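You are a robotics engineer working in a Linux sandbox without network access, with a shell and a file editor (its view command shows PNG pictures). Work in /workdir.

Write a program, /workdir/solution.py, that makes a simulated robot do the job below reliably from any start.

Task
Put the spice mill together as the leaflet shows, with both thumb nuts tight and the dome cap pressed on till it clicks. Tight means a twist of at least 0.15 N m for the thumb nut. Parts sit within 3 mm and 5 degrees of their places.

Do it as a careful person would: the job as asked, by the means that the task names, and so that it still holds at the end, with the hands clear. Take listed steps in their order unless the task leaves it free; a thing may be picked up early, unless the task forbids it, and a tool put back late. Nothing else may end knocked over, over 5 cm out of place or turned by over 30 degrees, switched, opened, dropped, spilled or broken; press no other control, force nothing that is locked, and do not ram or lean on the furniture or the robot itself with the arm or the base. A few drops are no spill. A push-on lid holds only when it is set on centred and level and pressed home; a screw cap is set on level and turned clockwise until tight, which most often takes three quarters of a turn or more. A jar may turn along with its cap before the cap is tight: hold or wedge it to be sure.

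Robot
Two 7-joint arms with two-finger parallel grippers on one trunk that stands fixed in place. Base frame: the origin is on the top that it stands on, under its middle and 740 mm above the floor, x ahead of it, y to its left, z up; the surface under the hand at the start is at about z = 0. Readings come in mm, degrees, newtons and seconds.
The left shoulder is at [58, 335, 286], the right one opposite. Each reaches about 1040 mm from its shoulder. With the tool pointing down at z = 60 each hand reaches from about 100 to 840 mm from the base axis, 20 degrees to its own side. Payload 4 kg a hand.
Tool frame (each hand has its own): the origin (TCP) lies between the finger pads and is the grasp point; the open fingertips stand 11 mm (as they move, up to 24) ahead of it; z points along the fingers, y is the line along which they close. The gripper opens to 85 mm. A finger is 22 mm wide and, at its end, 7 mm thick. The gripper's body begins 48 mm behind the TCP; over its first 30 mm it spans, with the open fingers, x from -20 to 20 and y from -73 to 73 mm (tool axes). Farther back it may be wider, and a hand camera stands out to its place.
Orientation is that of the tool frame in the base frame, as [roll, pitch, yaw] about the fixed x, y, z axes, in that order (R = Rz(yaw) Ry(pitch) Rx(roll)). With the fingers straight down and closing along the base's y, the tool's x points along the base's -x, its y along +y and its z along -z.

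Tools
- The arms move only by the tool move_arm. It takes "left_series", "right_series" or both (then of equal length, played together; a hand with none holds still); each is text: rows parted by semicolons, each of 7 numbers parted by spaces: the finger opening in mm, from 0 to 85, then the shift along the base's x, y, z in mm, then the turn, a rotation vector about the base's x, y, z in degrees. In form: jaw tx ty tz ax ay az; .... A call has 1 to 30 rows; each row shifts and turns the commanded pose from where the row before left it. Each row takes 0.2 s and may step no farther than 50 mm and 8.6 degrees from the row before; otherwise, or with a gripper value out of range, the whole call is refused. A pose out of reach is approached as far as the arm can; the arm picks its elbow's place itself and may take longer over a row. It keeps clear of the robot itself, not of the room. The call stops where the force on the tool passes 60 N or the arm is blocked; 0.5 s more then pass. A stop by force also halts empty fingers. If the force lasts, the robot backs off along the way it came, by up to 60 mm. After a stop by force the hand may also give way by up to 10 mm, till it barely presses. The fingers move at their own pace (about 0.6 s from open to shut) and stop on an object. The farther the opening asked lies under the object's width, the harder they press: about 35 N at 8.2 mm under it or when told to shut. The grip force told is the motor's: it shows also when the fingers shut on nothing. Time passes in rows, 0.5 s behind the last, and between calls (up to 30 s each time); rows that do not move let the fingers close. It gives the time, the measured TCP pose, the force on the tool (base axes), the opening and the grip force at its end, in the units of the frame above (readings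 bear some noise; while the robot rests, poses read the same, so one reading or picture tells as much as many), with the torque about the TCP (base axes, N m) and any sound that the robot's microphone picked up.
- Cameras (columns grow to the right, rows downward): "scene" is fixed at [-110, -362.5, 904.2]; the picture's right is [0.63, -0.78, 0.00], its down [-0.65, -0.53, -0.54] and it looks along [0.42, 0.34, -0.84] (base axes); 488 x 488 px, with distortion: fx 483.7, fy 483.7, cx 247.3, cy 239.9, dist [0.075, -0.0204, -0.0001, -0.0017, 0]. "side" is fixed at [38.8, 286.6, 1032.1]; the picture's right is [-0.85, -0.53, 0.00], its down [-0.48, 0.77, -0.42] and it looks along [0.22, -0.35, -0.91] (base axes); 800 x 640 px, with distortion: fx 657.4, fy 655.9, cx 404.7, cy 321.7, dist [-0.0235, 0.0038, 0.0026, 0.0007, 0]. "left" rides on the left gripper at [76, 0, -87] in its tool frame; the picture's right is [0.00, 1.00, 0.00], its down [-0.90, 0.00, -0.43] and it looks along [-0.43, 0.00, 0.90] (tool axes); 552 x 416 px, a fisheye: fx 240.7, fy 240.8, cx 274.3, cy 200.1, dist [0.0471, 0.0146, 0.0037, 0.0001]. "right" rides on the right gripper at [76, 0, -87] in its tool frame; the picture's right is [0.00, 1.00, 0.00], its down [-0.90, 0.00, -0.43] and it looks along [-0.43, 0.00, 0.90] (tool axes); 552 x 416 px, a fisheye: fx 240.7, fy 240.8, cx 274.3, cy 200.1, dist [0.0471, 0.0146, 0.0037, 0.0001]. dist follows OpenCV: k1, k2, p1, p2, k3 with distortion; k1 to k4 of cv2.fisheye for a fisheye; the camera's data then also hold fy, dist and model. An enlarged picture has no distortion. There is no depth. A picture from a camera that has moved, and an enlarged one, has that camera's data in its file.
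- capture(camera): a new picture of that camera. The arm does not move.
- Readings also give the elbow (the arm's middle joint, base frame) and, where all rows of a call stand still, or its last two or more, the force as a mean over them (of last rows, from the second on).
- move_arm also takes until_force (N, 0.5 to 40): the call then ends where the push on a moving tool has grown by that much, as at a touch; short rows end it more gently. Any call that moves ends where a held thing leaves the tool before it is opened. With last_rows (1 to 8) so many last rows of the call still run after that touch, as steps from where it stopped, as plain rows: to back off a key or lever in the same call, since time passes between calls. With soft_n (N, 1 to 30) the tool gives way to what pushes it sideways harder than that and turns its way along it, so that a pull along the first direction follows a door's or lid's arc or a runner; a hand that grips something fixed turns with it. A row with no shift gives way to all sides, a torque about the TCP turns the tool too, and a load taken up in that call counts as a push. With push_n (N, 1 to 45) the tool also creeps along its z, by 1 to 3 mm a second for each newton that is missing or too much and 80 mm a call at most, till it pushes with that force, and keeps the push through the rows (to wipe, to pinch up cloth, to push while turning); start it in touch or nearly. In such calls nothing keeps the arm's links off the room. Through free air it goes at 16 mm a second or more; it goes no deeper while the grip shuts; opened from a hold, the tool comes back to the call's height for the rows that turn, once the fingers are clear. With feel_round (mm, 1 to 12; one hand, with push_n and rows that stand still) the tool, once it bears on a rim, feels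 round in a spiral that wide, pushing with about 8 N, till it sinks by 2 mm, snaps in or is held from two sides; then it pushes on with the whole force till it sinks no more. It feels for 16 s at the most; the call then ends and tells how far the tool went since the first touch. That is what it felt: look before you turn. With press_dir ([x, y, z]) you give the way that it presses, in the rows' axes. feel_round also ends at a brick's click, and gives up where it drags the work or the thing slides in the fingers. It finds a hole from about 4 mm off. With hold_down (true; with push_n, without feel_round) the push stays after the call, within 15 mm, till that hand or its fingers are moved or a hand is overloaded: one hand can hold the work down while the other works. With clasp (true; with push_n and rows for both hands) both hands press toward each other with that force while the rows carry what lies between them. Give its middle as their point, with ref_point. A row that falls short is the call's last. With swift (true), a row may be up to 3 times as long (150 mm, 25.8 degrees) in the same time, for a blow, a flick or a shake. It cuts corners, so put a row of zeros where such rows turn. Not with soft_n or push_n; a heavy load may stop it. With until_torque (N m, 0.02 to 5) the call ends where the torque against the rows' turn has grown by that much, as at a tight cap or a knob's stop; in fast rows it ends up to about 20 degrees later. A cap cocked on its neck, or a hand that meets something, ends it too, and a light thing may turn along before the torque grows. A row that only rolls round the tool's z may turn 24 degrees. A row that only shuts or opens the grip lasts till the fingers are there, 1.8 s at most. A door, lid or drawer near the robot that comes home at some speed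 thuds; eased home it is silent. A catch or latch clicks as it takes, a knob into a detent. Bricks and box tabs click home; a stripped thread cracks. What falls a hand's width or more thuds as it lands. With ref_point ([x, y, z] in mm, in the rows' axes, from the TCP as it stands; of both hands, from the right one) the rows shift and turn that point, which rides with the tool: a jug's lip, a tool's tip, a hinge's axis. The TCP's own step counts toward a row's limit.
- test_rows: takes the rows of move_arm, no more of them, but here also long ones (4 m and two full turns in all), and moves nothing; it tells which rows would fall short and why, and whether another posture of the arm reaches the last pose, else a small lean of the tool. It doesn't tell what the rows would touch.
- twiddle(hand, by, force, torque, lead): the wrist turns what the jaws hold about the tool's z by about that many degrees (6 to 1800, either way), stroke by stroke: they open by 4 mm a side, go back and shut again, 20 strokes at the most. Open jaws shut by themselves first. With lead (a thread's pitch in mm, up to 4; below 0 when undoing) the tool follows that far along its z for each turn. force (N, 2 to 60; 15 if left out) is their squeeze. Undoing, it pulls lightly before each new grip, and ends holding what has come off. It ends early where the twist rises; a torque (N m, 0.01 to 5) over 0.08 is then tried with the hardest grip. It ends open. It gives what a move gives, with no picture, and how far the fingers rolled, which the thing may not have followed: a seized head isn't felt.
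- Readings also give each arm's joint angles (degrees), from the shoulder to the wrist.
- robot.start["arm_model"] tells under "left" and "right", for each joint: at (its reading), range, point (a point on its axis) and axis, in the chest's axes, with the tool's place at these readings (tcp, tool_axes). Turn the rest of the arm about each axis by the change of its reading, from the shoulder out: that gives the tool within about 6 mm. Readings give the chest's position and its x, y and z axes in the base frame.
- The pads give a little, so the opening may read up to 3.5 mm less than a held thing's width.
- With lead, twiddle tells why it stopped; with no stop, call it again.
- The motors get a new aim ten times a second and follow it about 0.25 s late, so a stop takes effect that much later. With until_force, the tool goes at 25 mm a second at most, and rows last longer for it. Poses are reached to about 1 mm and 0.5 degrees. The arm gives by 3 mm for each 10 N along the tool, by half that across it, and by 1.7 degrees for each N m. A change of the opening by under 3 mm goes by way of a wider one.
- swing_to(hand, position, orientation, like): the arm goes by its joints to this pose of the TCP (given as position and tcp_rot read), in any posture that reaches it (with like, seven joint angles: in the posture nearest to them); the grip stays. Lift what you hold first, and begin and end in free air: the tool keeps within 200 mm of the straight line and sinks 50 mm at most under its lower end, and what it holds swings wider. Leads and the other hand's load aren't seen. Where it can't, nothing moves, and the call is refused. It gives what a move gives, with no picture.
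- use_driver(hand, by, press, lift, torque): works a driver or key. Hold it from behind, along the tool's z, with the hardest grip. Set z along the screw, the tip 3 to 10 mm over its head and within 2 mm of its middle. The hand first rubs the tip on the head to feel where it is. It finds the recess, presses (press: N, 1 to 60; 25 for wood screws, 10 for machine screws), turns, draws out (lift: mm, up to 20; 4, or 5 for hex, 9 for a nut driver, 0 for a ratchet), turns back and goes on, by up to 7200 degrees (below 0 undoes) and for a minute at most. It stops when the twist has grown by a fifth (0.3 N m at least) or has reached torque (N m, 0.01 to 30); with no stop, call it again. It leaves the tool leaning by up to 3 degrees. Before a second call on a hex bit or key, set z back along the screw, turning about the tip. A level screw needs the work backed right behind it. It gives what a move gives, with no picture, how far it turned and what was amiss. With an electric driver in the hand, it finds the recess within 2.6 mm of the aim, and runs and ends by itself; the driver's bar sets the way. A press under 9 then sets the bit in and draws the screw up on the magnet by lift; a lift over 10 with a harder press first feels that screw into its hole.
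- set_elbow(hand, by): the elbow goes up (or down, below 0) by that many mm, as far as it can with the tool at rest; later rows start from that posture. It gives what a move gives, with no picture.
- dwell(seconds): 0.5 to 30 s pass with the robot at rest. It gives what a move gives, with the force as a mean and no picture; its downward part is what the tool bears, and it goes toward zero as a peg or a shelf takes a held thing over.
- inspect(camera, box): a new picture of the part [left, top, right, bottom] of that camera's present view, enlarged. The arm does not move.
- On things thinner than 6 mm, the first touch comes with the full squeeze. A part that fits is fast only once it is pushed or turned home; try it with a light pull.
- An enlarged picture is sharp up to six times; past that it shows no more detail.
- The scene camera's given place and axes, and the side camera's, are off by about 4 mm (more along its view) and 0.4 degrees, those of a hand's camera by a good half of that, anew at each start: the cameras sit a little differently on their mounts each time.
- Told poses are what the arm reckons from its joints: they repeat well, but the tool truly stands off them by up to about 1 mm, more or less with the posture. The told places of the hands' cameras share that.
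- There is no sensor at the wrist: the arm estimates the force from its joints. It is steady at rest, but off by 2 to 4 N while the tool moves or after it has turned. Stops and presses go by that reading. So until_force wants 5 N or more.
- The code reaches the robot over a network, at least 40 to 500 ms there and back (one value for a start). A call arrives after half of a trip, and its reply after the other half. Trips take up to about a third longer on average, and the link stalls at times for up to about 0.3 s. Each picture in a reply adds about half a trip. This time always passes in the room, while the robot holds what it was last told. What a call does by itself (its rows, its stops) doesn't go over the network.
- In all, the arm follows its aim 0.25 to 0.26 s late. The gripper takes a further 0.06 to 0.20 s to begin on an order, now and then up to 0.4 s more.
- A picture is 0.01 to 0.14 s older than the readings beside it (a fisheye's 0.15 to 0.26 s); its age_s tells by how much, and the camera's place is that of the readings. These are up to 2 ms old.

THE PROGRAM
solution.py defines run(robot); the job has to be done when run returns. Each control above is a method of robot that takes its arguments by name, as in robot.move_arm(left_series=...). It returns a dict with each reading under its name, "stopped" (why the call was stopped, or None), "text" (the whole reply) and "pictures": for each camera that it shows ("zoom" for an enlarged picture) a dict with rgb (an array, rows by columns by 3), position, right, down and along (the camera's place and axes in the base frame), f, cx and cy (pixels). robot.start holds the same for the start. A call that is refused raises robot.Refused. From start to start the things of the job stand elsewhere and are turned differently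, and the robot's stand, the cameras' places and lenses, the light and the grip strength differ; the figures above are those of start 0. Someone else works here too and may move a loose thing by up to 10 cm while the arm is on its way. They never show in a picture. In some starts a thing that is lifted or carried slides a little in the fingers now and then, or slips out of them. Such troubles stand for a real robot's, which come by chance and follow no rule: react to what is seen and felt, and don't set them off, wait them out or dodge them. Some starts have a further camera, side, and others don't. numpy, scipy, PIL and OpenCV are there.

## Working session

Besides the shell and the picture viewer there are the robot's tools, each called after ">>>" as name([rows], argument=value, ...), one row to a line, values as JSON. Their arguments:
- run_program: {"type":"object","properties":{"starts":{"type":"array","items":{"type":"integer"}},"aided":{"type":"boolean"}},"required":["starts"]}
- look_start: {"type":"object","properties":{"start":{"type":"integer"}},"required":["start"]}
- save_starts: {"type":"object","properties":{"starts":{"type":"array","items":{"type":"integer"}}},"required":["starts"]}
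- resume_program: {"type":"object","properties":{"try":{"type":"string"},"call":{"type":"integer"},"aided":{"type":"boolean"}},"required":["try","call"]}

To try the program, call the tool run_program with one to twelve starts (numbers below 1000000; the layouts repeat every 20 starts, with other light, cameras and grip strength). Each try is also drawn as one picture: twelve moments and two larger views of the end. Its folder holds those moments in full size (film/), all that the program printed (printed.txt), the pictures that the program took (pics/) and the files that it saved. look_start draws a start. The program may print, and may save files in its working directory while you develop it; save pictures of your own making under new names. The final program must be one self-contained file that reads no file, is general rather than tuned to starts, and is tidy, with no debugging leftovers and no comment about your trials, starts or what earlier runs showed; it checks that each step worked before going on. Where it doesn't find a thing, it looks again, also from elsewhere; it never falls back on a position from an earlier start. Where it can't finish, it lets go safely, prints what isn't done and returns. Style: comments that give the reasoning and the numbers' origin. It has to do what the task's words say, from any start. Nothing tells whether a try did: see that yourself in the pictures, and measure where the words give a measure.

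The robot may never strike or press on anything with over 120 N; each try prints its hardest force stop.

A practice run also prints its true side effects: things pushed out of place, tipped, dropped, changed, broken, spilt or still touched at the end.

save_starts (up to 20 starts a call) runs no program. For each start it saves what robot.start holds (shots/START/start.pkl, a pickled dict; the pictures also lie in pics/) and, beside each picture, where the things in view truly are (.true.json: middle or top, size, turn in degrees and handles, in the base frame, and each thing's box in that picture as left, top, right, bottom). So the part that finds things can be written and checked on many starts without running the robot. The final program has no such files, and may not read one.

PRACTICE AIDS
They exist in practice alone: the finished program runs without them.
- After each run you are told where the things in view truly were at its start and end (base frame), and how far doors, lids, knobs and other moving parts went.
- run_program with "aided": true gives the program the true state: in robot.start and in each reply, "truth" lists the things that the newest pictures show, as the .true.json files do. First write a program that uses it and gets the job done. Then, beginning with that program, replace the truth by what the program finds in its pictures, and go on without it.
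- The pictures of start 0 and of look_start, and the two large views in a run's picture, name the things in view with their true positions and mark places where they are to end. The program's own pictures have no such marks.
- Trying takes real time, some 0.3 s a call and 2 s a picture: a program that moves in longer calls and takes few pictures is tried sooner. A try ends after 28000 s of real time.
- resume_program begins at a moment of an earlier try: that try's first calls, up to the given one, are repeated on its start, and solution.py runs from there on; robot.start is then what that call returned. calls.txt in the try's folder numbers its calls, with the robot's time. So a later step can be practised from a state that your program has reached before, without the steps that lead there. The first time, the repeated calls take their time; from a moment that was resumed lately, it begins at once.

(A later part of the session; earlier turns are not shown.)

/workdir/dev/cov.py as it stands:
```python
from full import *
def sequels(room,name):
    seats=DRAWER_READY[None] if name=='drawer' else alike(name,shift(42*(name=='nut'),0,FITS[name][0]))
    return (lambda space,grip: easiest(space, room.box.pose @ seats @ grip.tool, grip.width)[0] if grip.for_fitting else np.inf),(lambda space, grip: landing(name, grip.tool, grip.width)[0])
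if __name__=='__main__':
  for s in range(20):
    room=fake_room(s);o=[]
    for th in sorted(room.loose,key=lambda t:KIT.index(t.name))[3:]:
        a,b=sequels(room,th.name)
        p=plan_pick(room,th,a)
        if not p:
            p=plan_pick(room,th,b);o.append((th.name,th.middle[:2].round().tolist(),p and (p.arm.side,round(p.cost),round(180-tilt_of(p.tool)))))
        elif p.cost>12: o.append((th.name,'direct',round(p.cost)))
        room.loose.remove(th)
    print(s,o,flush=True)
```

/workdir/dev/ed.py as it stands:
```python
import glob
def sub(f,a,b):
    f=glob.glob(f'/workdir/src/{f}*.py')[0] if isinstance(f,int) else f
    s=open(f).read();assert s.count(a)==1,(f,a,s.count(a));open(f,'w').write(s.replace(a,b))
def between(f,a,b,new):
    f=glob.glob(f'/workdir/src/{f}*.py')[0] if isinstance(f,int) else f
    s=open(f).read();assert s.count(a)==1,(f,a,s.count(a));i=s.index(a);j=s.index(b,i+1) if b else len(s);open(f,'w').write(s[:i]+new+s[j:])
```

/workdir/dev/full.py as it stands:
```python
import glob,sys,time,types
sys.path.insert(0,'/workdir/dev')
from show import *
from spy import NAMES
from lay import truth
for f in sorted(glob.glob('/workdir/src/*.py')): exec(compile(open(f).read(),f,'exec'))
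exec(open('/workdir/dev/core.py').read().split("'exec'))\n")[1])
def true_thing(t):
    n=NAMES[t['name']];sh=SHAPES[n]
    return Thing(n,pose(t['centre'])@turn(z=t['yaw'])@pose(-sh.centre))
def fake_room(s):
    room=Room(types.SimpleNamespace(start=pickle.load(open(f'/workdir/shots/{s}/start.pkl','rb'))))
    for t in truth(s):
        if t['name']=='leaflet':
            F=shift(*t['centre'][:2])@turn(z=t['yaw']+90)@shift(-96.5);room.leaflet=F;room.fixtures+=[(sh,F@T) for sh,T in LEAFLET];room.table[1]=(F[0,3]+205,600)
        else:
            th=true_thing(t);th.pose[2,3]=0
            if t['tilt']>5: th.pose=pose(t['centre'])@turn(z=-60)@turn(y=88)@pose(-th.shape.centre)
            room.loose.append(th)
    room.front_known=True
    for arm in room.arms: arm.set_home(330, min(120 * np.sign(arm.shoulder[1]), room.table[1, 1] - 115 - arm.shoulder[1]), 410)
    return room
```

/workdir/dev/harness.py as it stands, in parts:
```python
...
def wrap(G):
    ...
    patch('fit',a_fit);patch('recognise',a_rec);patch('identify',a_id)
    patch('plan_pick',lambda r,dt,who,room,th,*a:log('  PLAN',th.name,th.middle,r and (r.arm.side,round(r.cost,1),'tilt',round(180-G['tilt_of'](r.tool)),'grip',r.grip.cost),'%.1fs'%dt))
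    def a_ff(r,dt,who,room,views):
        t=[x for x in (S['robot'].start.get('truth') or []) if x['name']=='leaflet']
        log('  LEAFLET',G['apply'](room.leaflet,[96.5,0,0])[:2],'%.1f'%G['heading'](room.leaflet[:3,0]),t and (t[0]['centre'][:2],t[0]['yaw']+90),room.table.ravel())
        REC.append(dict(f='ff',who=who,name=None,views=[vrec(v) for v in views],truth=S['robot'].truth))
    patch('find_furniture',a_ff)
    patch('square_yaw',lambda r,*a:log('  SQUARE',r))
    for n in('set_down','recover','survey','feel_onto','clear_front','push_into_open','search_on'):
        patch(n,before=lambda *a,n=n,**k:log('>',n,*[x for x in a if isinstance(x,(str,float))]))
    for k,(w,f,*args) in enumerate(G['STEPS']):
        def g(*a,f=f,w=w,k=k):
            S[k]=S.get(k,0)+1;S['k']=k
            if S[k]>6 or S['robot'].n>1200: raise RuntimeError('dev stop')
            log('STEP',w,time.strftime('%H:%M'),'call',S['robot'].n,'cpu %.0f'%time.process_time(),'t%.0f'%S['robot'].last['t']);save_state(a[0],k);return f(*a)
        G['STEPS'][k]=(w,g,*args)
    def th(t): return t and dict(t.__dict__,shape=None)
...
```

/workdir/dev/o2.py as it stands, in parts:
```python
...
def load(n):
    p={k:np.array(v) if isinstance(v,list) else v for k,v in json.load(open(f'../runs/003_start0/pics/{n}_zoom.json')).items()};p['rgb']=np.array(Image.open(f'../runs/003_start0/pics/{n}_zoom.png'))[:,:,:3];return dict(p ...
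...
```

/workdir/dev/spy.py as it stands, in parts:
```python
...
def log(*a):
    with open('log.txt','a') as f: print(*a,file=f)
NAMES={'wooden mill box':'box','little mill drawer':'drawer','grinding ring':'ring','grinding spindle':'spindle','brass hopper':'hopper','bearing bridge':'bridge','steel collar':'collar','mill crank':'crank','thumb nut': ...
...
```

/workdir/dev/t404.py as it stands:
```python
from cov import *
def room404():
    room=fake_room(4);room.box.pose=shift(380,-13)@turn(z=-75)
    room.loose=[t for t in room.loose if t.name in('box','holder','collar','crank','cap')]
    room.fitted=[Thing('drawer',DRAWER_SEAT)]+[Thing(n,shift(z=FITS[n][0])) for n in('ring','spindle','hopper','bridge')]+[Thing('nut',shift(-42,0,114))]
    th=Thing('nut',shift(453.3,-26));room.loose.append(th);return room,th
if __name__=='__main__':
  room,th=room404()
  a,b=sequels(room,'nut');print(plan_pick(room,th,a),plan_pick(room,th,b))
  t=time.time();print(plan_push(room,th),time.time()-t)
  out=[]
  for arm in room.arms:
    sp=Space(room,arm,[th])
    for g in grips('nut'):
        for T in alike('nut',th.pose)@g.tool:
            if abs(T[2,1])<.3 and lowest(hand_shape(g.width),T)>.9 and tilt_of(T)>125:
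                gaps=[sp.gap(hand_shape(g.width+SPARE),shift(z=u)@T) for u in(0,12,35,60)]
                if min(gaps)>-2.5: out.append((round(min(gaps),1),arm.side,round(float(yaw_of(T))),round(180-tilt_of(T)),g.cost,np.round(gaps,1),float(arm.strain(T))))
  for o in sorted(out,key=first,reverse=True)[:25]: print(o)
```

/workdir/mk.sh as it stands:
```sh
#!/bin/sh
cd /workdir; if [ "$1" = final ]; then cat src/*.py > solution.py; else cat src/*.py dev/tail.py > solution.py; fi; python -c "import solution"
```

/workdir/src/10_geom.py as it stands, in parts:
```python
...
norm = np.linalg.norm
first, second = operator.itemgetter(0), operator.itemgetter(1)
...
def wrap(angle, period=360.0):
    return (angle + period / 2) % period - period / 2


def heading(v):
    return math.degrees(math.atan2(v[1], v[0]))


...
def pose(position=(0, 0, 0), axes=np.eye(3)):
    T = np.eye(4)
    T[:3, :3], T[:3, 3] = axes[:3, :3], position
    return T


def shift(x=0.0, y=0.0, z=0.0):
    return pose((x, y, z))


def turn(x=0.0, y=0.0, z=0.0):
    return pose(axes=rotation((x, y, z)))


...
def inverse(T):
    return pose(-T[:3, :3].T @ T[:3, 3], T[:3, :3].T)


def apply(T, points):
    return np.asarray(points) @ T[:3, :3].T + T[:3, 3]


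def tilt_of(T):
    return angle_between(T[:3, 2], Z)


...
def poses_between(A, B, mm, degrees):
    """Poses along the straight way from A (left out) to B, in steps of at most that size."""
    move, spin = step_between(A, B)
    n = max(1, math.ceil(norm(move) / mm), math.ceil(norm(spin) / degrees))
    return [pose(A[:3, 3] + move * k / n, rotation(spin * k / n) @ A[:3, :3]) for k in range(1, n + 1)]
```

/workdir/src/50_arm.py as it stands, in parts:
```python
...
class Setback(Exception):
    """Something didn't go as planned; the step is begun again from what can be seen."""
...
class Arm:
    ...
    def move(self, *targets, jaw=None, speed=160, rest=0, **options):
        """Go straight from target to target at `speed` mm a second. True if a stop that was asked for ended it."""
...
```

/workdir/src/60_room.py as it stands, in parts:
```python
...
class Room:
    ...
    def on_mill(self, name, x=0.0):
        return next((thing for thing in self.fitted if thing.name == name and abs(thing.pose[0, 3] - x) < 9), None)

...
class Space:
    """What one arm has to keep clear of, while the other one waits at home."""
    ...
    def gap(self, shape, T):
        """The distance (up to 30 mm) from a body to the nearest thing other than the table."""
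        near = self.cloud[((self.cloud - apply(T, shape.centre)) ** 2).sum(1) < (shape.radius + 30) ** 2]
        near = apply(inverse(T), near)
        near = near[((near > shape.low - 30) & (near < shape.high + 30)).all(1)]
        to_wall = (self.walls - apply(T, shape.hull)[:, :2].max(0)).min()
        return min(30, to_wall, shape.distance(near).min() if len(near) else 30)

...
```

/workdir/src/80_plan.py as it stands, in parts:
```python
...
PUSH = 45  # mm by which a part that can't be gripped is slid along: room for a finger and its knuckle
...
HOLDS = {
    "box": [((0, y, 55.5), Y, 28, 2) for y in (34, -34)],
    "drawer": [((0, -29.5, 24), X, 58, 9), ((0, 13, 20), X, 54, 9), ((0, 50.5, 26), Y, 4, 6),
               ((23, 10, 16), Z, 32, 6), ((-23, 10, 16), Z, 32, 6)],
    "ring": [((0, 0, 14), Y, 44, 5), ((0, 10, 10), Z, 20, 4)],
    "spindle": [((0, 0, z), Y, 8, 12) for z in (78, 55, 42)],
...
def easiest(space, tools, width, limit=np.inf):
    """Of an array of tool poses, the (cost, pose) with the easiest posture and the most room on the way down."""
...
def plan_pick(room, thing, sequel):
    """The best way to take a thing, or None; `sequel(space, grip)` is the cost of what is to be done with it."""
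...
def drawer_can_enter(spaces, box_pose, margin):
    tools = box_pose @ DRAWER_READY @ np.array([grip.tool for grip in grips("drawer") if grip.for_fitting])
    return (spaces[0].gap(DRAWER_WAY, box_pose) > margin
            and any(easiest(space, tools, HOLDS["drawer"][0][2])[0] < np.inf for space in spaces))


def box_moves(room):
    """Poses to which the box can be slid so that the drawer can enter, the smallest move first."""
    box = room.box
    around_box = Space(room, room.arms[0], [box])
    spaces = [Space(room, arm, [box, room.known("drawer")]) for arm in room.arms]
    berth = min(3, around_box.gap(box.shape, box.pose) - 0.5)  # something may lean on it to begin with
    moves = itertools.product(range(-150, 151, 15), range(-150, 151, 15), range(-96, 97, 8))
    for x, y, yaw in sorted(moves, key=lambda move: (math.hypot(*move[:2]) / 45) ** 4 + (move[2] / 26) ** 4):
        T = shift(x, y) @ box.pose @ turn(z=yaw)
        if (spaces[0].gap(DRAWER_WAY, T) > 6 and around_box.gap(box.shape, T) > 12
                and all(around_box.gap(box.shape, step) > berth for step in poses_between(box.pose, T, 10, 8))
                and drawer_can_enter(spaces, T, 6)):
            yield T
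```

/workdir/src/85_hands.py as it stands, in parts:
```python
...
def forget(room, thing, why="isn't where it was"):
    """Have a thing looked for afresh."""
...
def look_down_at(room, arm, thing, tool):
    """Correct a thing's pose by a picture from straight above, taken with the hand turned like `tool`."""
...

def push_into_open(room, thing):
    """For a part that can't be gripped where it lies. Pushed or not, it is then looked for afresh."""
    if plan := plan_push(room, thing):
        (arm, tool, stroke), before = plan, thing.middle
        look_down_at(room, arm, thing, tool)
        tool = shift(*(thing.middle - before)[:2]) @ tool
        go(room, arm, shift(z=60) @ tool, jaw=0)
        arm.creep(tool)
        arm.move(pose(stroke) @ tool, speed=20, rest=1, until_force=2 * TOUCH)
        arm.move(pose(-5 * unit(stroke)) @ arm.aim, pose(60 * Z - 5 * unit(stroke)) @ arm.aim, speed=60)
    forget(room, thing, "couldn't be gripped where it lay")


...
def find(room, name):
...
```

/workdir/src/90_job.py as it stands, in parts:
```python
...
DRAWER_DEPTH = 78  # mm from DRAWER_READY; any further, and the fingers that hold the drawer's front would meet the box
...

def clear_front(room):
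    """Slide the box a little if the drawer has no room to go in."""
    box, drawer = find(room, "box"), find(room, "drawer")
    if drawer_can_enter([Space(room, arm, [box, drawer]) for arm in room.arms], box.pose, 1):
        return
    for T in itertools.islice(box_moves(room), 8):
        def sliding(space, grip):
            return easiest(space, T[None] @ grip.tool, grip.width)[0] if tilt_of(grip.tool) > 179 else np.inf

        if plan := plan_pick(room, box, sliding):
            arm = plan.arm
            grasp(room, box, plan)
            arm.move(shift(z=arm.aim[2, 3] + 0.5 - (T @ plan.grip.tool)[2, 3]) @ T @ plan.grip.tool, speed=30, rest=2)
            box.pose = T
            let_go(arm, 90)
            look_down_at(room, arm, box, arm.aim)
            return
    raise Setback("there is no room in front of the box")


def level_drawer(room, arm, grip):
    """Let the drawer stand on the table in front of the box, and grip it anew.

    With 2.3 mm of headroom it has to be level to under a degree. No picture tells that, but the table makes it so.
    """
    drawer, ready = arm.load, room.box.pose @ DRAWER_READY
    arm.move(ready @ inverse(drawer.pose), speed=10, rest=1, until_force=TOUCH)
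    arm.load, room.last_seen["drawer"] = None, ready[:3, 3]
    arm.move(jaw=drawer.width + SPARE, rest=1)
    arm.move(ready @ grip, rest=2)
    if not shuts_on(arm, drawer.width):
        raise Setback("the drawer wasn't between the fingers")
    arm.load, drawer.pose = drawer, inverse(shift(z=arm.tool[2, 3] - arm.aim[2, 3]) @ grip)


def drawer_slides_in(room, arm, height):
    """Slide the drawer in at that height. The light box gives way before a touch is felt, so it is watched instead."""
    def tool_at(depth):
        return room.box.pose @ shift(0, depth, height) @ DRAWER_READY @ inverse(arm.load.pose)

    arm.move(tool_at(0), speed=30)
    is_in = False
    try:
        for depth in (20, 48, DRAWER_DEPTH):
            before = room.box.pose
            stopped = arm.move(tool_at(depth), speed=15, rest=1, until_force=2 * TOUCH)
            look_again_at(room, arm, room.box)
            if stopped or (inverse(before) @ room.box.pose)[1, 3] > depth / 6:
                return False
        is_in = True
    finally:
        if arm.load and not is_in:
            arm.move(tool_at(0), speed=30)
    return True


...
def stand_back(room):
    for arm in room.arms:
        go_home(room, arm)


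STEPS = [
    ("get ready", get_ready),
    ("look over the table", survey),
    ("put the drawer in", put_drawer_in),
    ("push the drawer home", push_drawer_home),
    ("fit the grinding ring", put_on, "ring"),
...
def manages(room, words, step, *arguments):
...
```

View /tmp/m.png

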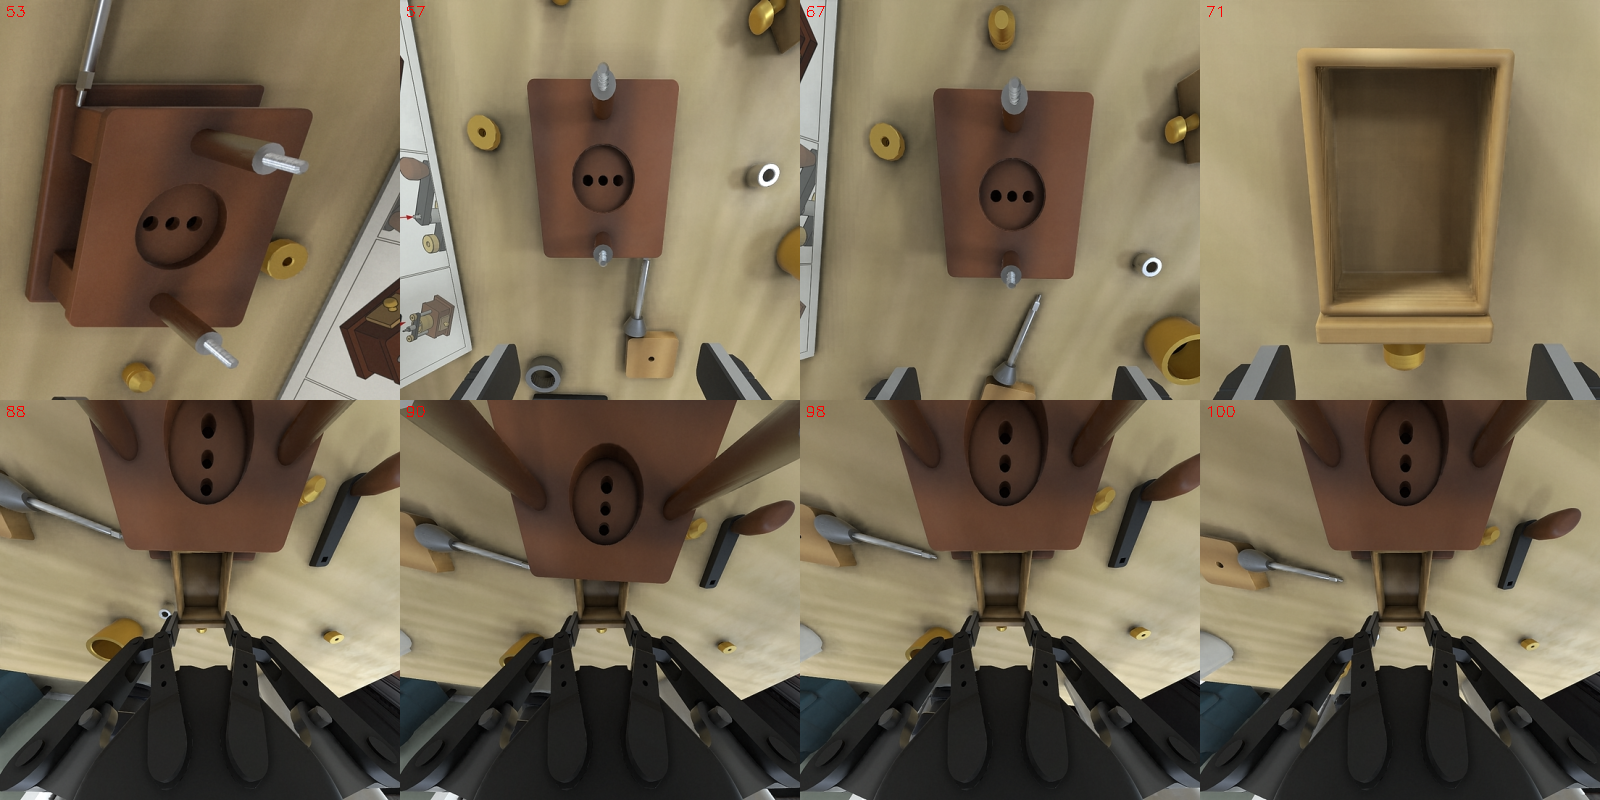

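```bash
cd /workdir/dev; cat spy.py | head -40; cat > t9.py <<'E'
from rec import *
for d in sorted(glob.glob('/workdir/runs/0[23][0-9]_*/R.pkl')):
    R=pickle.load(open(d,'rb'));o=[];seen=set();b0=None
    for r in R:
        if r['f']=='fit' and r['name']=='box' and r['truth'] and r['views'][0]['n'] not in seen:
            seen.add(r['views'][0]['n'])
            t={NAMES.get(x['name']):x for x in r['truth']}
            if 'drawer' in t and 'box' in t:
                B=shift(*t['box']['centre'][:2])@turn(z=t['box']['yaw']);p=apply(inverse(B),t['drawer']['centre'])
                if abs(p[0])<6 and -116<p[1]<-108: b0=B
                if abs(p[0])<6 and -105<p[1]<-28 and 28<p[2]<34 and b0 is not None and len(o)<9: o.append('%d:(%.1f %.0f h%.1f yaw%.1f push%.1f)'%(r['views'][0]['n'],p[0],p[1]+112,p[2]-17.7,wrap(t['drawer']['yaw']-t['box']['yaw']),(inverse(b0)@B)[1,3]))
    if o: print(d.split('/')[3],*o[:3] if len(o)<6 else o)
E
python t9.py | cut -c1-260
```

```text
import pickle,time,re
import numpy as np
def log(*a):
    with open('log.txt','a') as f: print(*a,file=f)
NAMES={'wooden mill box':'box','little mill drawer':'drawer','grinding ring':'ring','grinding spindle':'spindle','brass hopper':'hopper','bearing bridge':'bridge','steel collar':'collar','mill crank':'crank','thumb nut':'nut','dome cap':'cap','spindle holder':'holder'}
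np.set_printoptions(precision=2,suppress=True,linewidth=200)
class Spy:
    """logs every call of the robot"""
    def __init__(s,robot): s._r=robot;s.start=robot.start;s.Refused=robot.Refused;s.n=0;s.last=robot.start;s.truth=robot.start.get('truth');s.pics={}
    def save(s): pickle.dump(dict(start=s.start,pics=s.pics),open('D.pkl','wb'))
    def __getattr__(s,name):
        def call(**k):
            s.n+=1
            try: r=getattr(s._r,name)(**k)
            except s.Refused as e: log(s.n,name,'REFUSED',e);raise
            s.truth=r.get('truth',s.truth)
            if name in('inspect','capture'): log(s.n,name,k);s.pics[s.n]=None;return r
            s.last=r
            if name=='dwell': return r
            if name=='test_rows': log(s.n,name,r['text']);return r
            sides=[k['hand']] if 'hand' in k else [h for h in('left','right') if h+'_series' in k] or ['left','right']
            o={a:b for a,b in k.items() if not a.endswith('series') and a not in('hand','like','position','orientation')}
            ex=[l for l in r['text'].split('\n') if not l.startswith(('t:','left_','right_','chest','left joints allow','right joints allow','stops so far','hardest press of'))]
            for h in sides:
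                f=lambda v:','.join(f'{x:g}' for x in v)
                log(s.n,name[:2],h[0],' '.join(f'{a}={b}' for a,b in o.items()),'t%.0f'%r['t'],f(r[h+'_position']),f(r[h+'_tcp_rot']),'F'+f(r[h+'_wrist_force']),'Mz%g'%r[h+'_moment'][2],'w%g/%.0f'%(r[h+'_grip_width'],r[h+'_grip_force']),' / '.join(ex).replace('the force on the tool changed by as much as was asked','FORCE').replace("the commanded pose now lies on the row's",'..'),'| q',f([round(x) for x in r[h+'_joint angles']]))
            return r
        return call
021_start7 157:(-1.5 15 h13.3 yaw1.0 push1.0) 159:(0.7 69 h13.3 yaw2.0 push7.1)
022_start7 90:(-0.4 23 h13.3 yaw0.0 push0.0) 92:(-0.7 49 h13.3 yaw0.0 push0.0) 94:(-0.6 79 h13.3 yaw0.0 push0.0)
023_start7 91:(-0.6 21 h13.3 yaw1.0 push1.0) 93:(-0.8 48 h13.3 yaw0.0 push1.0) 95:(-1.6 79 h13.3 yaw0.0 push1.0)
032_start1 115:(0.2 21 h13.3 yaw1.0 push1.4) 117:(-0.7 48 h13.3 yaw1.0 push1.4) 119:(-0.7 77 h13.3 yaw1.0 push1.4)
032_start14 84:(1.4 18 h13.3 yaw1.0 push1.9) 86:(-0.0 47 h13.3 yaw0.0 push1.9) 88:(-0.9 77 h13.3 yaw0.0 push1.9)
032_start18 70:(1.0 22 h13.3 yaw0.0 push0.0) 72:(-0.0 48 h12.3 yaw0.0 push0.0) 74:(-0.0 77 h12.3 yaw0.0 push0.0)
033_start19 169:(-0.1 19 h12.3 yaw1.0 push0.0) 171:(-0.1 46 h13.3 yaw0.0 push0.0) 173:(-0.6 75 h13.3 yaw1.0 push0.0)
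033_start3 93:(-1.2 23 h13.3 yaw0.0 push0.0) 95:(0.3 48 h13.3 yaw0.0 push0.0) 97:(-0.0 78 h13.3 yaw0.0 push0.0)
033_start4 104:(-0.3 22 h13.3 yaw0.0 push0.0) 106:(-0.0 47 h13.3 yaw0.0 push0.0) 108:(-0.0 78 h13.3 yaw0.0 push0.0)
033_start5 83:(-0.2 24 h13.3 yaw1.0 push0.0) 85:(-0.9 50 h13.3 yaw0.0 push0.0) 87:(-0.7 80 h13.3 yaw1.0 push0.0)
033_start8 113:(-0.0 20 h13.3 yaw0.0 push0.0) 115:(-1.1 42 h11.3 yaw0.0 push0.0) 117:(-0.6 71 h13.3 yaw0.0 push0.0)
034_start10 83:(2.1 23 h13.3 yaw1.0 push0.0) 85:(1.0 48 h13.3 yaw0.0 push0.0) 87:(1.2 78 h13.3 yaw0.0 push0.0)
034_start16 82:(0.4 20 h14.3 yaw2.0 push4.2) 114:(-0.1 15 h14.3 yaw2.0 push6.4) 146:(-0.3 16 h13.3 yaw2.0 push5.0)
034_start18 76:(-0.0 23 h14.3 yaw-1.0 push0.0) 78:(-1.0 49 h13.3 yaw-1.0 push0.0) 80:(-1.0 78 h13.3 yaw-1.0 push0.0)
034_start2 68:(-0.1 22 h13.3 yaw0.0 push0.0) 70:(0.8 49 h13.3 yaw0.0 push0.0) 72:(-0.2 79 h12.3 yaw0.0 push0.0)
039_start12 85:(-0.4 20 h14.3 yaw0.0 push0.0) 87:(0.1 48 h13.3 yaw0.0 push0.0) 89:(-0.4 77 h14.3 yaw0.0 push0.0)
039_start13 97:(-1.1 19 h12.3 yaw-1.0 push0.0) 99:(-2.1 46 h12.3 yaw-1.0 push0.0) 101:(-1.3 76 h13.3 yaw-1.0 push0.0)
039_start16 123:(-1.6 15 h12.3 yaw0.0 push1.4) 125:(0.1 42 h12.3 yaw1.0 push7.8) 127:(-1.0 78 h12.3 yaw-1.0 push7.8)
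039_start18 75:(-0.0 20 h12.3 yaw0.0 push0.0) 77:(-0.0 48 h12.3 yaw0.0 push0.0) 79:(-0.0 78 h12.3 yaw0.0 push0.0)
039_start19 84:(-0.5 17 h14.3 yaw-1.0 push2.8) 118:(0.3 18 h13.3 yaw1.0 push2.8) 120:(2.2 49 h13.3 yaw1.0 push2.8)
039_start27 67:(-0.1 18 h14.3 yaw0.0 push0.0) 69:(-0.3 45 h14.3 yaw0.0 push0.0) 71:(-0.1 76 h14.3 yaw0.0 push0.0)
039_start4 87:(-1.6 20 h12.3 yaw0.0 push0.0) 89:(-1.7 49 h12.3 yaw0.0 push0.0) 91:(-1.5 79 h13.3 yaw0.0 push0.0)
```

```bash
cd /workdir/dev; cat > e10.py <<'E'
from ed import *
sub(80,'''    "box": [((0, y, 55.5), Y, 28, 2) for y in (34, -34)],
''','''    "box": [((0, 34, 55.5), Y, 28, 2), ((0, -34, 55.5), Y, 28, 2),  # by the lid, or by the ring or hopper that is on it
            ((0, 0, 66), Y, 44, 5), ((0, 0, 98.4), Y, 58, 6)],
''')
between(80,'def box_moves',None,'''def box_moves(room, suits, yaws):
    """Poses to which the box can be slid and for which `suits(pose)` holds, the smallest move first."""
    box = room.box
    space = Space(room, room.arms[0], [box, *room.fitted])
    berth = min(3, space.gap(box.shape, box.pose) - 0.5)  # something may lean on it to begin with
    moves = itertools.product(range(-150, 151, 15), range(-150, 151, 15), yaws)
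    for x, y, yaw in sorted(moves, key=lambda move: (math.hypot(*move[:2]) / 45) ** 4 + (move[2] / 26) ** 4):
        T = shift(x, y) @ box.pose @ turn(z=yaw)
        if (space.gap(box.shape, T) > 12 and suits(T)
                and all(space.gap(box.shape, step) > berth for step in poses_between(box.pose, T, 10, 8))):
            yield T


''')
between(90,'def clear_front','def level_drawer','''def clear_front(room):
    """Slide the box a little if the drawer has no room to go in."""
    box, drawer = find(room, "box"), find(room, "drawer")
    spaces = [Space(room, arm, [box, drawer]) for arm in room.arms]
    if not (drawer_can_enter(spaces, box.pose, 1)
            or slides_box(room, lambda T: drawer_can_enter(spaces, T, 6), range(-96, 97, 8))):
        raise Setback("there is no room in front of the box")


''')
sub(85,'''def push_into_open(room, thing):
    """For a part that can't be gripped where it lies. Pushed or not, it is then looked for afresh."""
''','''def slides_box(room, suits, yaws=(0,)):
    """Slide the box, with all that is on it, to the nearest pose that suits, if there is one."""
    box = room.box
    width = HOLDS[(room.on_mill("hopper") or room.on_mill("ring") or box).name][0][2]
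    spaces = {arm: Space(room, arm, [box, *room.fitted]) for arm in room.arms}
    for T in itertools.islice(box_moves(room, suits, yaws), 8):
        def sliding(space, grip):
            serves = grip.width == width and tilt_of(grip.tool) > 179
            return easiest(spaces[space.arm], T[None] @ grip.tool, width)[0] if serves else np.inf

        if plan := plan_pick(room, box, sliding):
            arm, goal = plan.arm, T @ plan.grip.tool
            grasp(room, box, plan)
            arm.move(shift(z=arm.aim[2, 3] + 0.5 - goal[2, 3]) @ goal, speed=30, rest=2)
            box.pose = T
            let_go(arm, 90)
            look_down_at(room, arm, box, arm.aim)
            return True
    return False


def bring_into_open(room, thing):
    """Push a part that can't be gripped where it lies, or else slide the mill away from it. Then look for it afresh."""
    points = apply(thing.pose, thing.shape.cloud)

    def distance(box_pose):
        return room.box.shape.distance(apply(inverse(box_pose), points)).min()

''')
sub(85,'''    forget(room, thing, "couldn't be gripped where it lay")
''','''    elif points[:, 2].min() < 5 and (near := distance(room.box.pose)) < PUSH:
        slides_box(room, lambda T: distance(T) > near + PUSH)
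    forget(room, thing, "couldn't be gripped where it lay")
''')
sub(85,"            push_into_open(room, thing)","            bring_into_open(room, thing)")
sub('/workdir/dev/harness.py',"'push_into_open'","'bring_into_open','slides_box'")
sub(90,'''    is_in = False
    try:
        for depth in (20, 48, DRAWER_DEPTH):
            before = room.box.pose
            stopped''','''    is_in, before = False, room.box.pose
    try:
        for depth in np.linspace(22, DRAWER_DEPTH, 5):  # its back end meets the opening after 13.5 mm
            stopped''')
E
python e10.py; cat > t9.py <<'E'
from t404 import *
room,th=room404()
def grasp(room,box,plan): print('grasp',plan.arm.side,plan.cost,plan.grip.cost,plan.grip.width,np.round(inverse(box.pose)@plan.tool,1)[:3,3])
let_go=look_down_at=lambda *a:None
import full
full.grasp=grasp;full.let_go=let_go;full.look_down_at=look_down_at;Arm.move=lambda *a,**k:None
t=time.time()
try: bring_into_open(room,th)
except Setback as e: print(e,room.box.pose[:2,3],time.time()-t)
room.loose.append(th);a,b=sequels(room,'nut');p=plan_pick(room,th,a) or plan_pick(room,th,b);print(p.cost,p.grip.for_fitting)
for s in range(20):
    room=fake_room(s);B=room.box.pose;t=time.time();clear_front(room)
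    if room.box.pose is not B: print(s,(room.box.pose-B)[:2,3],round(heading((inverse(B)@room.box.pose)[:3,0])),'%.1fs'%(time.time()-t))
E
python t9.py; cat > slide.py <<'E'
room.link.calls_left=600
for st in STEPS[2:]:
    if st[0].startswith('tighten'): continue
    if not manages(room,*st): break
    if st[-1] in('ring','spindle','bridge','crank'):
        B=room.box.pose.copy()
        manages(room,'slide',lambda room:log('SLID',st[-1],slides_box(room,lambda T:norm((T-B)[:2,3])>40),(room.box.pose-B)[:2,3],heading((inverse(B)@room.box.pose)[:3,0])))
stand_back(room)
E
echo /workdir/dev/slide.py > mode.txt; cd ..; ./mk.sh
```

```text
grasp left 9.505286564997956 6 58 [  0.    0.  111.7]
the nut couldn't be gripped where it lay [335. -28.] 13.71721887588501
2.3920070109189466 True
grasp left 0.518464541408006 0 28 [ 0.  34.  77.2]
1 [15.  0.] 8 0.1s
grasp left 0.31325232660760793 0 28 [-0.  34.  77.2]
4 [  0. -30.] 16 0.1s
grasp right 0.05801893457244589 0 28 [ 0.  34.  77.2]
6 [-15.   0.] -8 0.1s
grasp right 0.12689664315834048 0 28 [-0.  34.  77.2]
9 [-45.   0.] -32 0.3s
grasp left 0.2754102227006767 0 28 [ 0.  34.  77.2]
10 [0. 0.] -8 0.1s
grasp left 0.667837871883999 0 28 [-0.  34.  77.2]
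15 [0. 0.] -8 0.1s
grasp left 0.06533182978427113 0 28 [-0.  34.  77.2]
16 [  0. -15.] -8 0.1s
grasp right 0.23027928488984736 0 28 [ 0.  34.  77.2]
19 [-15.   0.] -48 0.6s
```

>>> run_program(starts=[404,16,9,10,15,17], aided=true)

```text
start 404: the program ran to its end; ended at 829 s after 394 calls; force stops 0; side effects: none; picture: runs/043_start404/film.png
truly, at the start (base frame, mm): wooden mill box middle [335.0, -1.0, 62.0], turned -86.0 degrees; little mill drawer middle [198.0, -143.0, 18.0], turned 133.0 degrees; grinding ring middle [393.0, 228.0, 10.0], turned 175.0 degrees; grinding spindle middle [286.0, 104.0, 15.0], turned -178.0 degrees; brass hopper middle [121.0, 48.0, 22.0], turned -7.0 degrees; bearing bridge middle [359.0, 280.0, 5.0], turned -178.0 degrees; steel collar middle [194.0, -15.0, 11.0], turned 29.0 degrees; mill crank middle [363.0, -176.0, 19.0], turned 24.0 degrees; thumb nut middle [437.0, -29.0, 7.0], turned 94.0 degrees; thumb nut middle [235.0, -325.0, 7.0], turned 18.0 degrees; dome cap middle [375.0, -123.0, 9.0], turned 180.0 degrees; spindle holder middle [262.0, 190.0, 8.0], turned -86.0 degrees; leaflet middle [579.0, -10.0, 133.0], turned -90.0 degrees
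truly, at the end (base frame, mm): wooden mill box middle [291.0, -41.0, 62.0], turned -68.0 degrees; little mill drawer middle [272.0, -48.0, 30.0], turned -68.0 degrees; grinding ring middle [290.0, -42.0, 62.0], turned 167.0 degrees; grinding spindle middle [291.0, -41.0, 100.0], turned -159.0 degrees; brass hopper middle [290.0, -43.0, 82.0], turned 3.0 degrees; bearing bridge middle [291.0, -41.0, 110.0], turned 112.0 degrees; steel collar middle [291.0, -41.0, 125.0], turned 6.0 degrees; mill crank middle [304.0, -74.0, 154.0], turned -68.0 degrees; thumb nut middle [275.0, -2.0, 126.0], turned 127.0 degrees; thumb nut middle [306.0, -80.0, 126.0], turned 40.0 degrees; dome cap middle [291.0, -42.0, 155.0], turned 167.0 degrees
The mill is put together.

start 16: the program ran to its end; ended at 747 s after 384 calls; force stops 0; side effects: none; picture: runs/043_start16/film.png
truly, at the start (base frame, mm): wooden mill box middle [362.0, 80.0, 62.0], turned 149.0 degrees; little mill drawer middle [418.0, -177.0, 18.0], turned 1.0 degrees; grinding ring middle [203.0, 219.0, 10.0], turned -152.0 degrees; grinding spindle middle [472.0, 312.0, 54.0], turned -169.0 degrees; brass hopper middle [232.0, 466.0, 22.0], turned -132.0 degrees; bearing bridge middle [296.0, 319.0, 5.0], turned 104.0 degrees; steel collar middle [203.0, -286.0, 11.0], turned -180.0 degrees; mill crank middle [257.0, -236.0, 19.0], turned 171.0 degrees; thumb nut middle [428.0, -290.0, 7.0], turned 129.0 degrees; thumb nut middle [117.0, -141.0, 7.0], turned 163.0 degrees; dome cap middle [332.0, -316.0, 9.0], turned 80.0 degrees; spindle holder middle [390.0, 250.0, 8.0], turned -90.0 degrees; leaflet middle [616.0, 84.0, 133.0], turned -90.0 degrees
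truly, at the end (base frame, mm): wooden mill box middle [281.0, -14.0, 62.0], turned 142.0 degrees; little mill drawer middle [293.0, 2.0, 30.0], turned 142.0 degrees; grinding ring middle [280.0, -15.0, 62.0], turned -117.0 degrees; grinding spindle middle [281.0, -15.0, 100.0], turned 142.0 degrees; brass hopper middle [280.0, -16.0, 82.0], turned 155.0 degrees; bearing bridge middle [281.0, -15.0, 110.0], turned -38.0 degrees; steel collar middle [281.0, -15.0, 125.0], turned -163.0 degrees; mill crank middle [253.0, 7.0, 154.0], turned 142.0 degrees; thumb nut middle [248.0, 11.0, 126.0], turned -123.0 degrees; thumb nut middle [314.0, -40.0, 126.0], turned -167.0 degrees; dome cap middle [280.0, -14.0, 155.0], turned 91.0 degrees; spindle holder middle [390.0, 250.0, 8.0], turned -90.0 degrees
The mill is put together.

start 9: the program ran to its end; ended at 978 s after 428 calls; force stops 0; side effects: none; picture: runs/043_start9/film.png
truly, at the start (base frame, mm): wooden mill box middle [403.0, -64.0, 62.0], turned 65.0 degrees; little mill drawer middle [168.0, -140.0, 18.0], turned -9.0 degrees; grinding ring middle [254.0, 143.0, 10.0], turned -74.0 degrees; grinding spindle middle [339.0, 83.0, 54.0], turned 2.0 degrees; brass hopper middle [289.0, 295.0, 22.0], turned 17.0 degrees; bearing bridge middle [517.0, 252.0, 5.0], turned -115.0 degrees; steel collar middle [257.0, -147.0, 11.0], turned -74.0 degrees; mill crank middle [224.0, 2.0, 19.0], turned -86.0 degrees; thumb nut middle [301.0, -255.0, 7.0], turned 16.0 degrees; thumb nut middle [546.0, -361.0, 7.0], turned 144.0 degrees; dome cap middle [193.0, -266.0, 9.0], turned 12.0 degrees; spindle holder middle [390.0, 150.0, 8.0], turned -90.0 degrees; leaflet middle [608.0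, -33.0, 133.0], turned -93.0 degrees
truly, at the end (base frame, mm): wooden mill box middle [332.0, -142.0, 62.0], turned 34.0 degrees; little mill drawer middle [344.0, -158.0, 30.0], turned 34.0 degrees; grinding ring middle [332.0, -143.0, 62.0], turned -71.0 degrees; grinding spindle middle [333.0, -142.0, 100.0], turned -56.0 degrees; brass hopper middle [331.0, -143.0, 82.0], turned -11.0 degrees; bearing bridge middle [333.0, -142.0, 110.0], turned -146.0 degrees; steel collar middle [333.0, -142.0, 125.0], turned -45.0 degrees; mill crank middle [361.0, -122.0, 154.0], turned 35.0 degrees; thumb nut middle [298.0, -166.0, 126.0], turned 75.0 degrees; thumb nut middle [367.0, -118.0, 126.0], turned -178.0 degrees; dome cap middle [333.0, -141.0, 155.0], turned -15.0 degrees
The mill is put together.
Trying to fit the grinding ring: the ring slipped out of the fingers.
Trying to fit the bridge: the bridge slipped out of the fingers.

start 10: the program ran to its end; ended at 923 s after 464 calls; force stops 0; side effects: none; picture: runs/043_start10/film.png
truly, at the start (base frame, mm): wooden mill box middle [341.0, -2.0, 62.0], turned -13.0 degrees; little mill drawer middle [203.0, -13.0, 18.0], turned -179.0 degrees; grinding ring middle [357.0, 139.0, 10.0], turned 177.0 degrees; grinding spindle middle [479.0, 419.0, 54.0], turned -6.0 degrees; brass hopper middle [165.0, 90.0, 22.0], turned -79.0 degrees; bearing bridge middle [171.0, 301.0, 5.0], turned -169.0 degrees; steel collar middle [298.0, -194.0, 11.0], turned 46.0 degrees; mill crank middle [111.0, -219.0, 19.0], turned 155.0 degrees; thumb nut middle [201.0, -193.0, 7.0], turned 106.0 degrees; thumb nut middle [273.0, -245.0, 7.0], turned -67.0 degrees; dome cap middle [370.0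, -122.0, 9.0], turned 86.0 degrees; leaflet middle [564.0, 101.0, 133.0], turned -87.0 degrees; spindle holder middle [340.0, 250.0, 8.0], turned -90.0 degrees
truly, at the end (base frame, mm): wooden mill box middle [264.0, -75.0, 62.0], turned -22.0 degrees; little mill drawer middle [256.0, -93.0, 30.0], turned -22.0 degrees; grinding ring middle [263.0, -76.0, 62.0], turned 148.0 degrees; grinding spindle middle [263.0, -75.0, 100.0], turned -112.0 degrees; brass hopper middle [263.0, -76.0, 82.0], turned -122.0 degrees; bearing bridge middle [263.0, -75.0, 110.0], turned -23.0 degrees; steel collar middle [263.0, -75.0, 125.0], turned 45.0 degrees; mill crank middle [296.0, -87.0, 154.0], turned -21.0 degrees; thumb nut middle [225.0, -59.0, 126.0], turned 108.0 degrees; thumb nut middle [303.0, -91.0, 126.0], turned -54.0 degrees; dome cap middle [264.0, -75.0, 155.0], turned 118.0 degrees
The mill is put together.
Trying to fit the bridge: the bridge isn't on its seat.

start 15: the program ran to its end; ended at 1006 s after 429 calls; force stops 0; side effects: none; picture: runs/043_start15/film.png
truly, at the start (base frame, mm): wooden mill box middle [265.0, -169.0, 62.0], turned 68.0 degrees; little mill drawer middle [461.0, -394.0, 18.0], turned 69.0 degrees; grinding ring middle [338.0, 308.0, 10.0], turned 30.0 degrees; grinding spindle middle [315.0, -8.0, 54.0], turned 17.0 degrees; brass hopper middle [363.0, 211.0, 22.0], turned -87.0 degrees; bearing bridge middle [187.0, 182.0, 5.0], turned -75.0 degrees; steel collar middle [283.0, 53.0, 11.0], turned -80.0 degrees; mill crank middle [28.0, -139.0, 19.0], turned -124.0 degrees; thumb nut middle [445.0, -179.0, 7.0], turned 0.0 degrees; thumb nut middle [299.0, -332.0, 7.0], turned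 -97.0 degrees; dome cap middle [240.0, -322.0, 9.0], turned 130.0 degrees; leaflet middle [579.0, -60.0, 133.0], turned -90.0 degrees; spindle holder middle [340.0, 100.0, 8.0], turned -90.0 degrees
truly, at the end (base frame, mm): wooden mill box middle [187.0, -199.0, 62.0], turned 62.0 degrees; little mill drawer middle [204.0, -208.0, 30.0], turned 62.0 degrees; grinding ring middle [187.0, -199.0, 62.0], turned -43.0 degrees; grinding spindle middle [188.0, -198.0, 100.0], turned -30.0 degrees; brass hopper middle [186.0, -200.0, 82.0], turned -133.0 degrees; bearing bridge middle [188.0, -199.0, 110.0], turned -118.0 degrees; steel collar middle [188.0, -199.0, 125.0], turned -162.0 degrees; mill crank middle [205.0, -168.0, 154.0], turned 61.0 degrees; thumb nut middle [167.0, -235.0, 126.0], turned -32.0 degrees; thumb nut middle [207.0, -162.0, 126.0], turned -106.0 degrees; dome cap middle [188.0, -198.0, 155.0], turned 82.0 degrees
The mill is put together.
Trying to fit the crank: the crank slipped out of the fingers.

start 17: the program ran to its end; ended at 894 s after 463 calls; force stops 0; side effects: none; picture: runs/043_start17/film.png
truly, at the start (base frame, mm): wooden mill box middle [248.0, 42.0, 62.0], turned 21.0 degrees; little mill drawer middle [239.0, -156.0, 18.0], turned 105.0 degrees; grinding ring middle [412.0, -73.0, 10.0], turned -64.0 degrees; grinding spindle middle [242.0, 267.0, 54.0], turned 153.0 degrees; brass hopper middle [125.0, 174.0, 22.0], turned -83.0 degrees; bearing bridge middle [24.0, 219.0, 5.0], turned -147.0 degrees; steel collar middle [178.0, -254.0, 11.0], turned -172.0 degrees; mill crank middle [381.0, 33.0, 19.0], turned 69.0 degrees; thumb nut middle [284.0, -380.0, 7.0], turned -40.0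 degrees; thumb nut middle [335.0, -140.0, 7.0], turned 98.0 degrees; dome cap middle [346.0, -243.0, 9.0], turned 34.0 degrees; leaflet middle [579.0, 40.0, 133.0], turned -90.0 degrees; spindle holder middle [340.0, 200.0, 8.0], turned -90.0 degrees
truly, at the end (base frame, mm): wooden mill box middle [171.0, -37.0, 62.0], turned 18.0 degrees; little mill drawer middle [177.0, -55.0, 30.0], turned 18.0 degrees; grinding ring middle [170.0, -37.0, 62.0], turned -54.0 degrees; grinding spindle middle [171.0, -38.0, 100.0], turned -163.0 degrees; brass hopper middle [169.0, -38.0, 82.0], turned -115.0 degrees; bearing bridge middle [171.0, -37.0, 110.0], turned -162.0 degrees; steel collar middle [171.0, -38.0, 125.0], turned -114.0 degrees; mill crank middle [204.0, -27.0, 154.0], turned 17.0 degrees; thumb nut middle [211.0, -24.0, 126.0], turned 37.0 degrees; thumb nut middle [131.0, -50.0, 126.0], turned 42.0 degrees; dome cap middle [172.0, -37.0, 155.0], turned 47.0 degrees
The mill is put together.
Trying to fit the bridge: the bridge slipped out of the fingers.
Trying to put the second thumb nut on: the nut slipped out of the fingers.
Trying to fit the crank: the crank slipped out of the fingers.
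```

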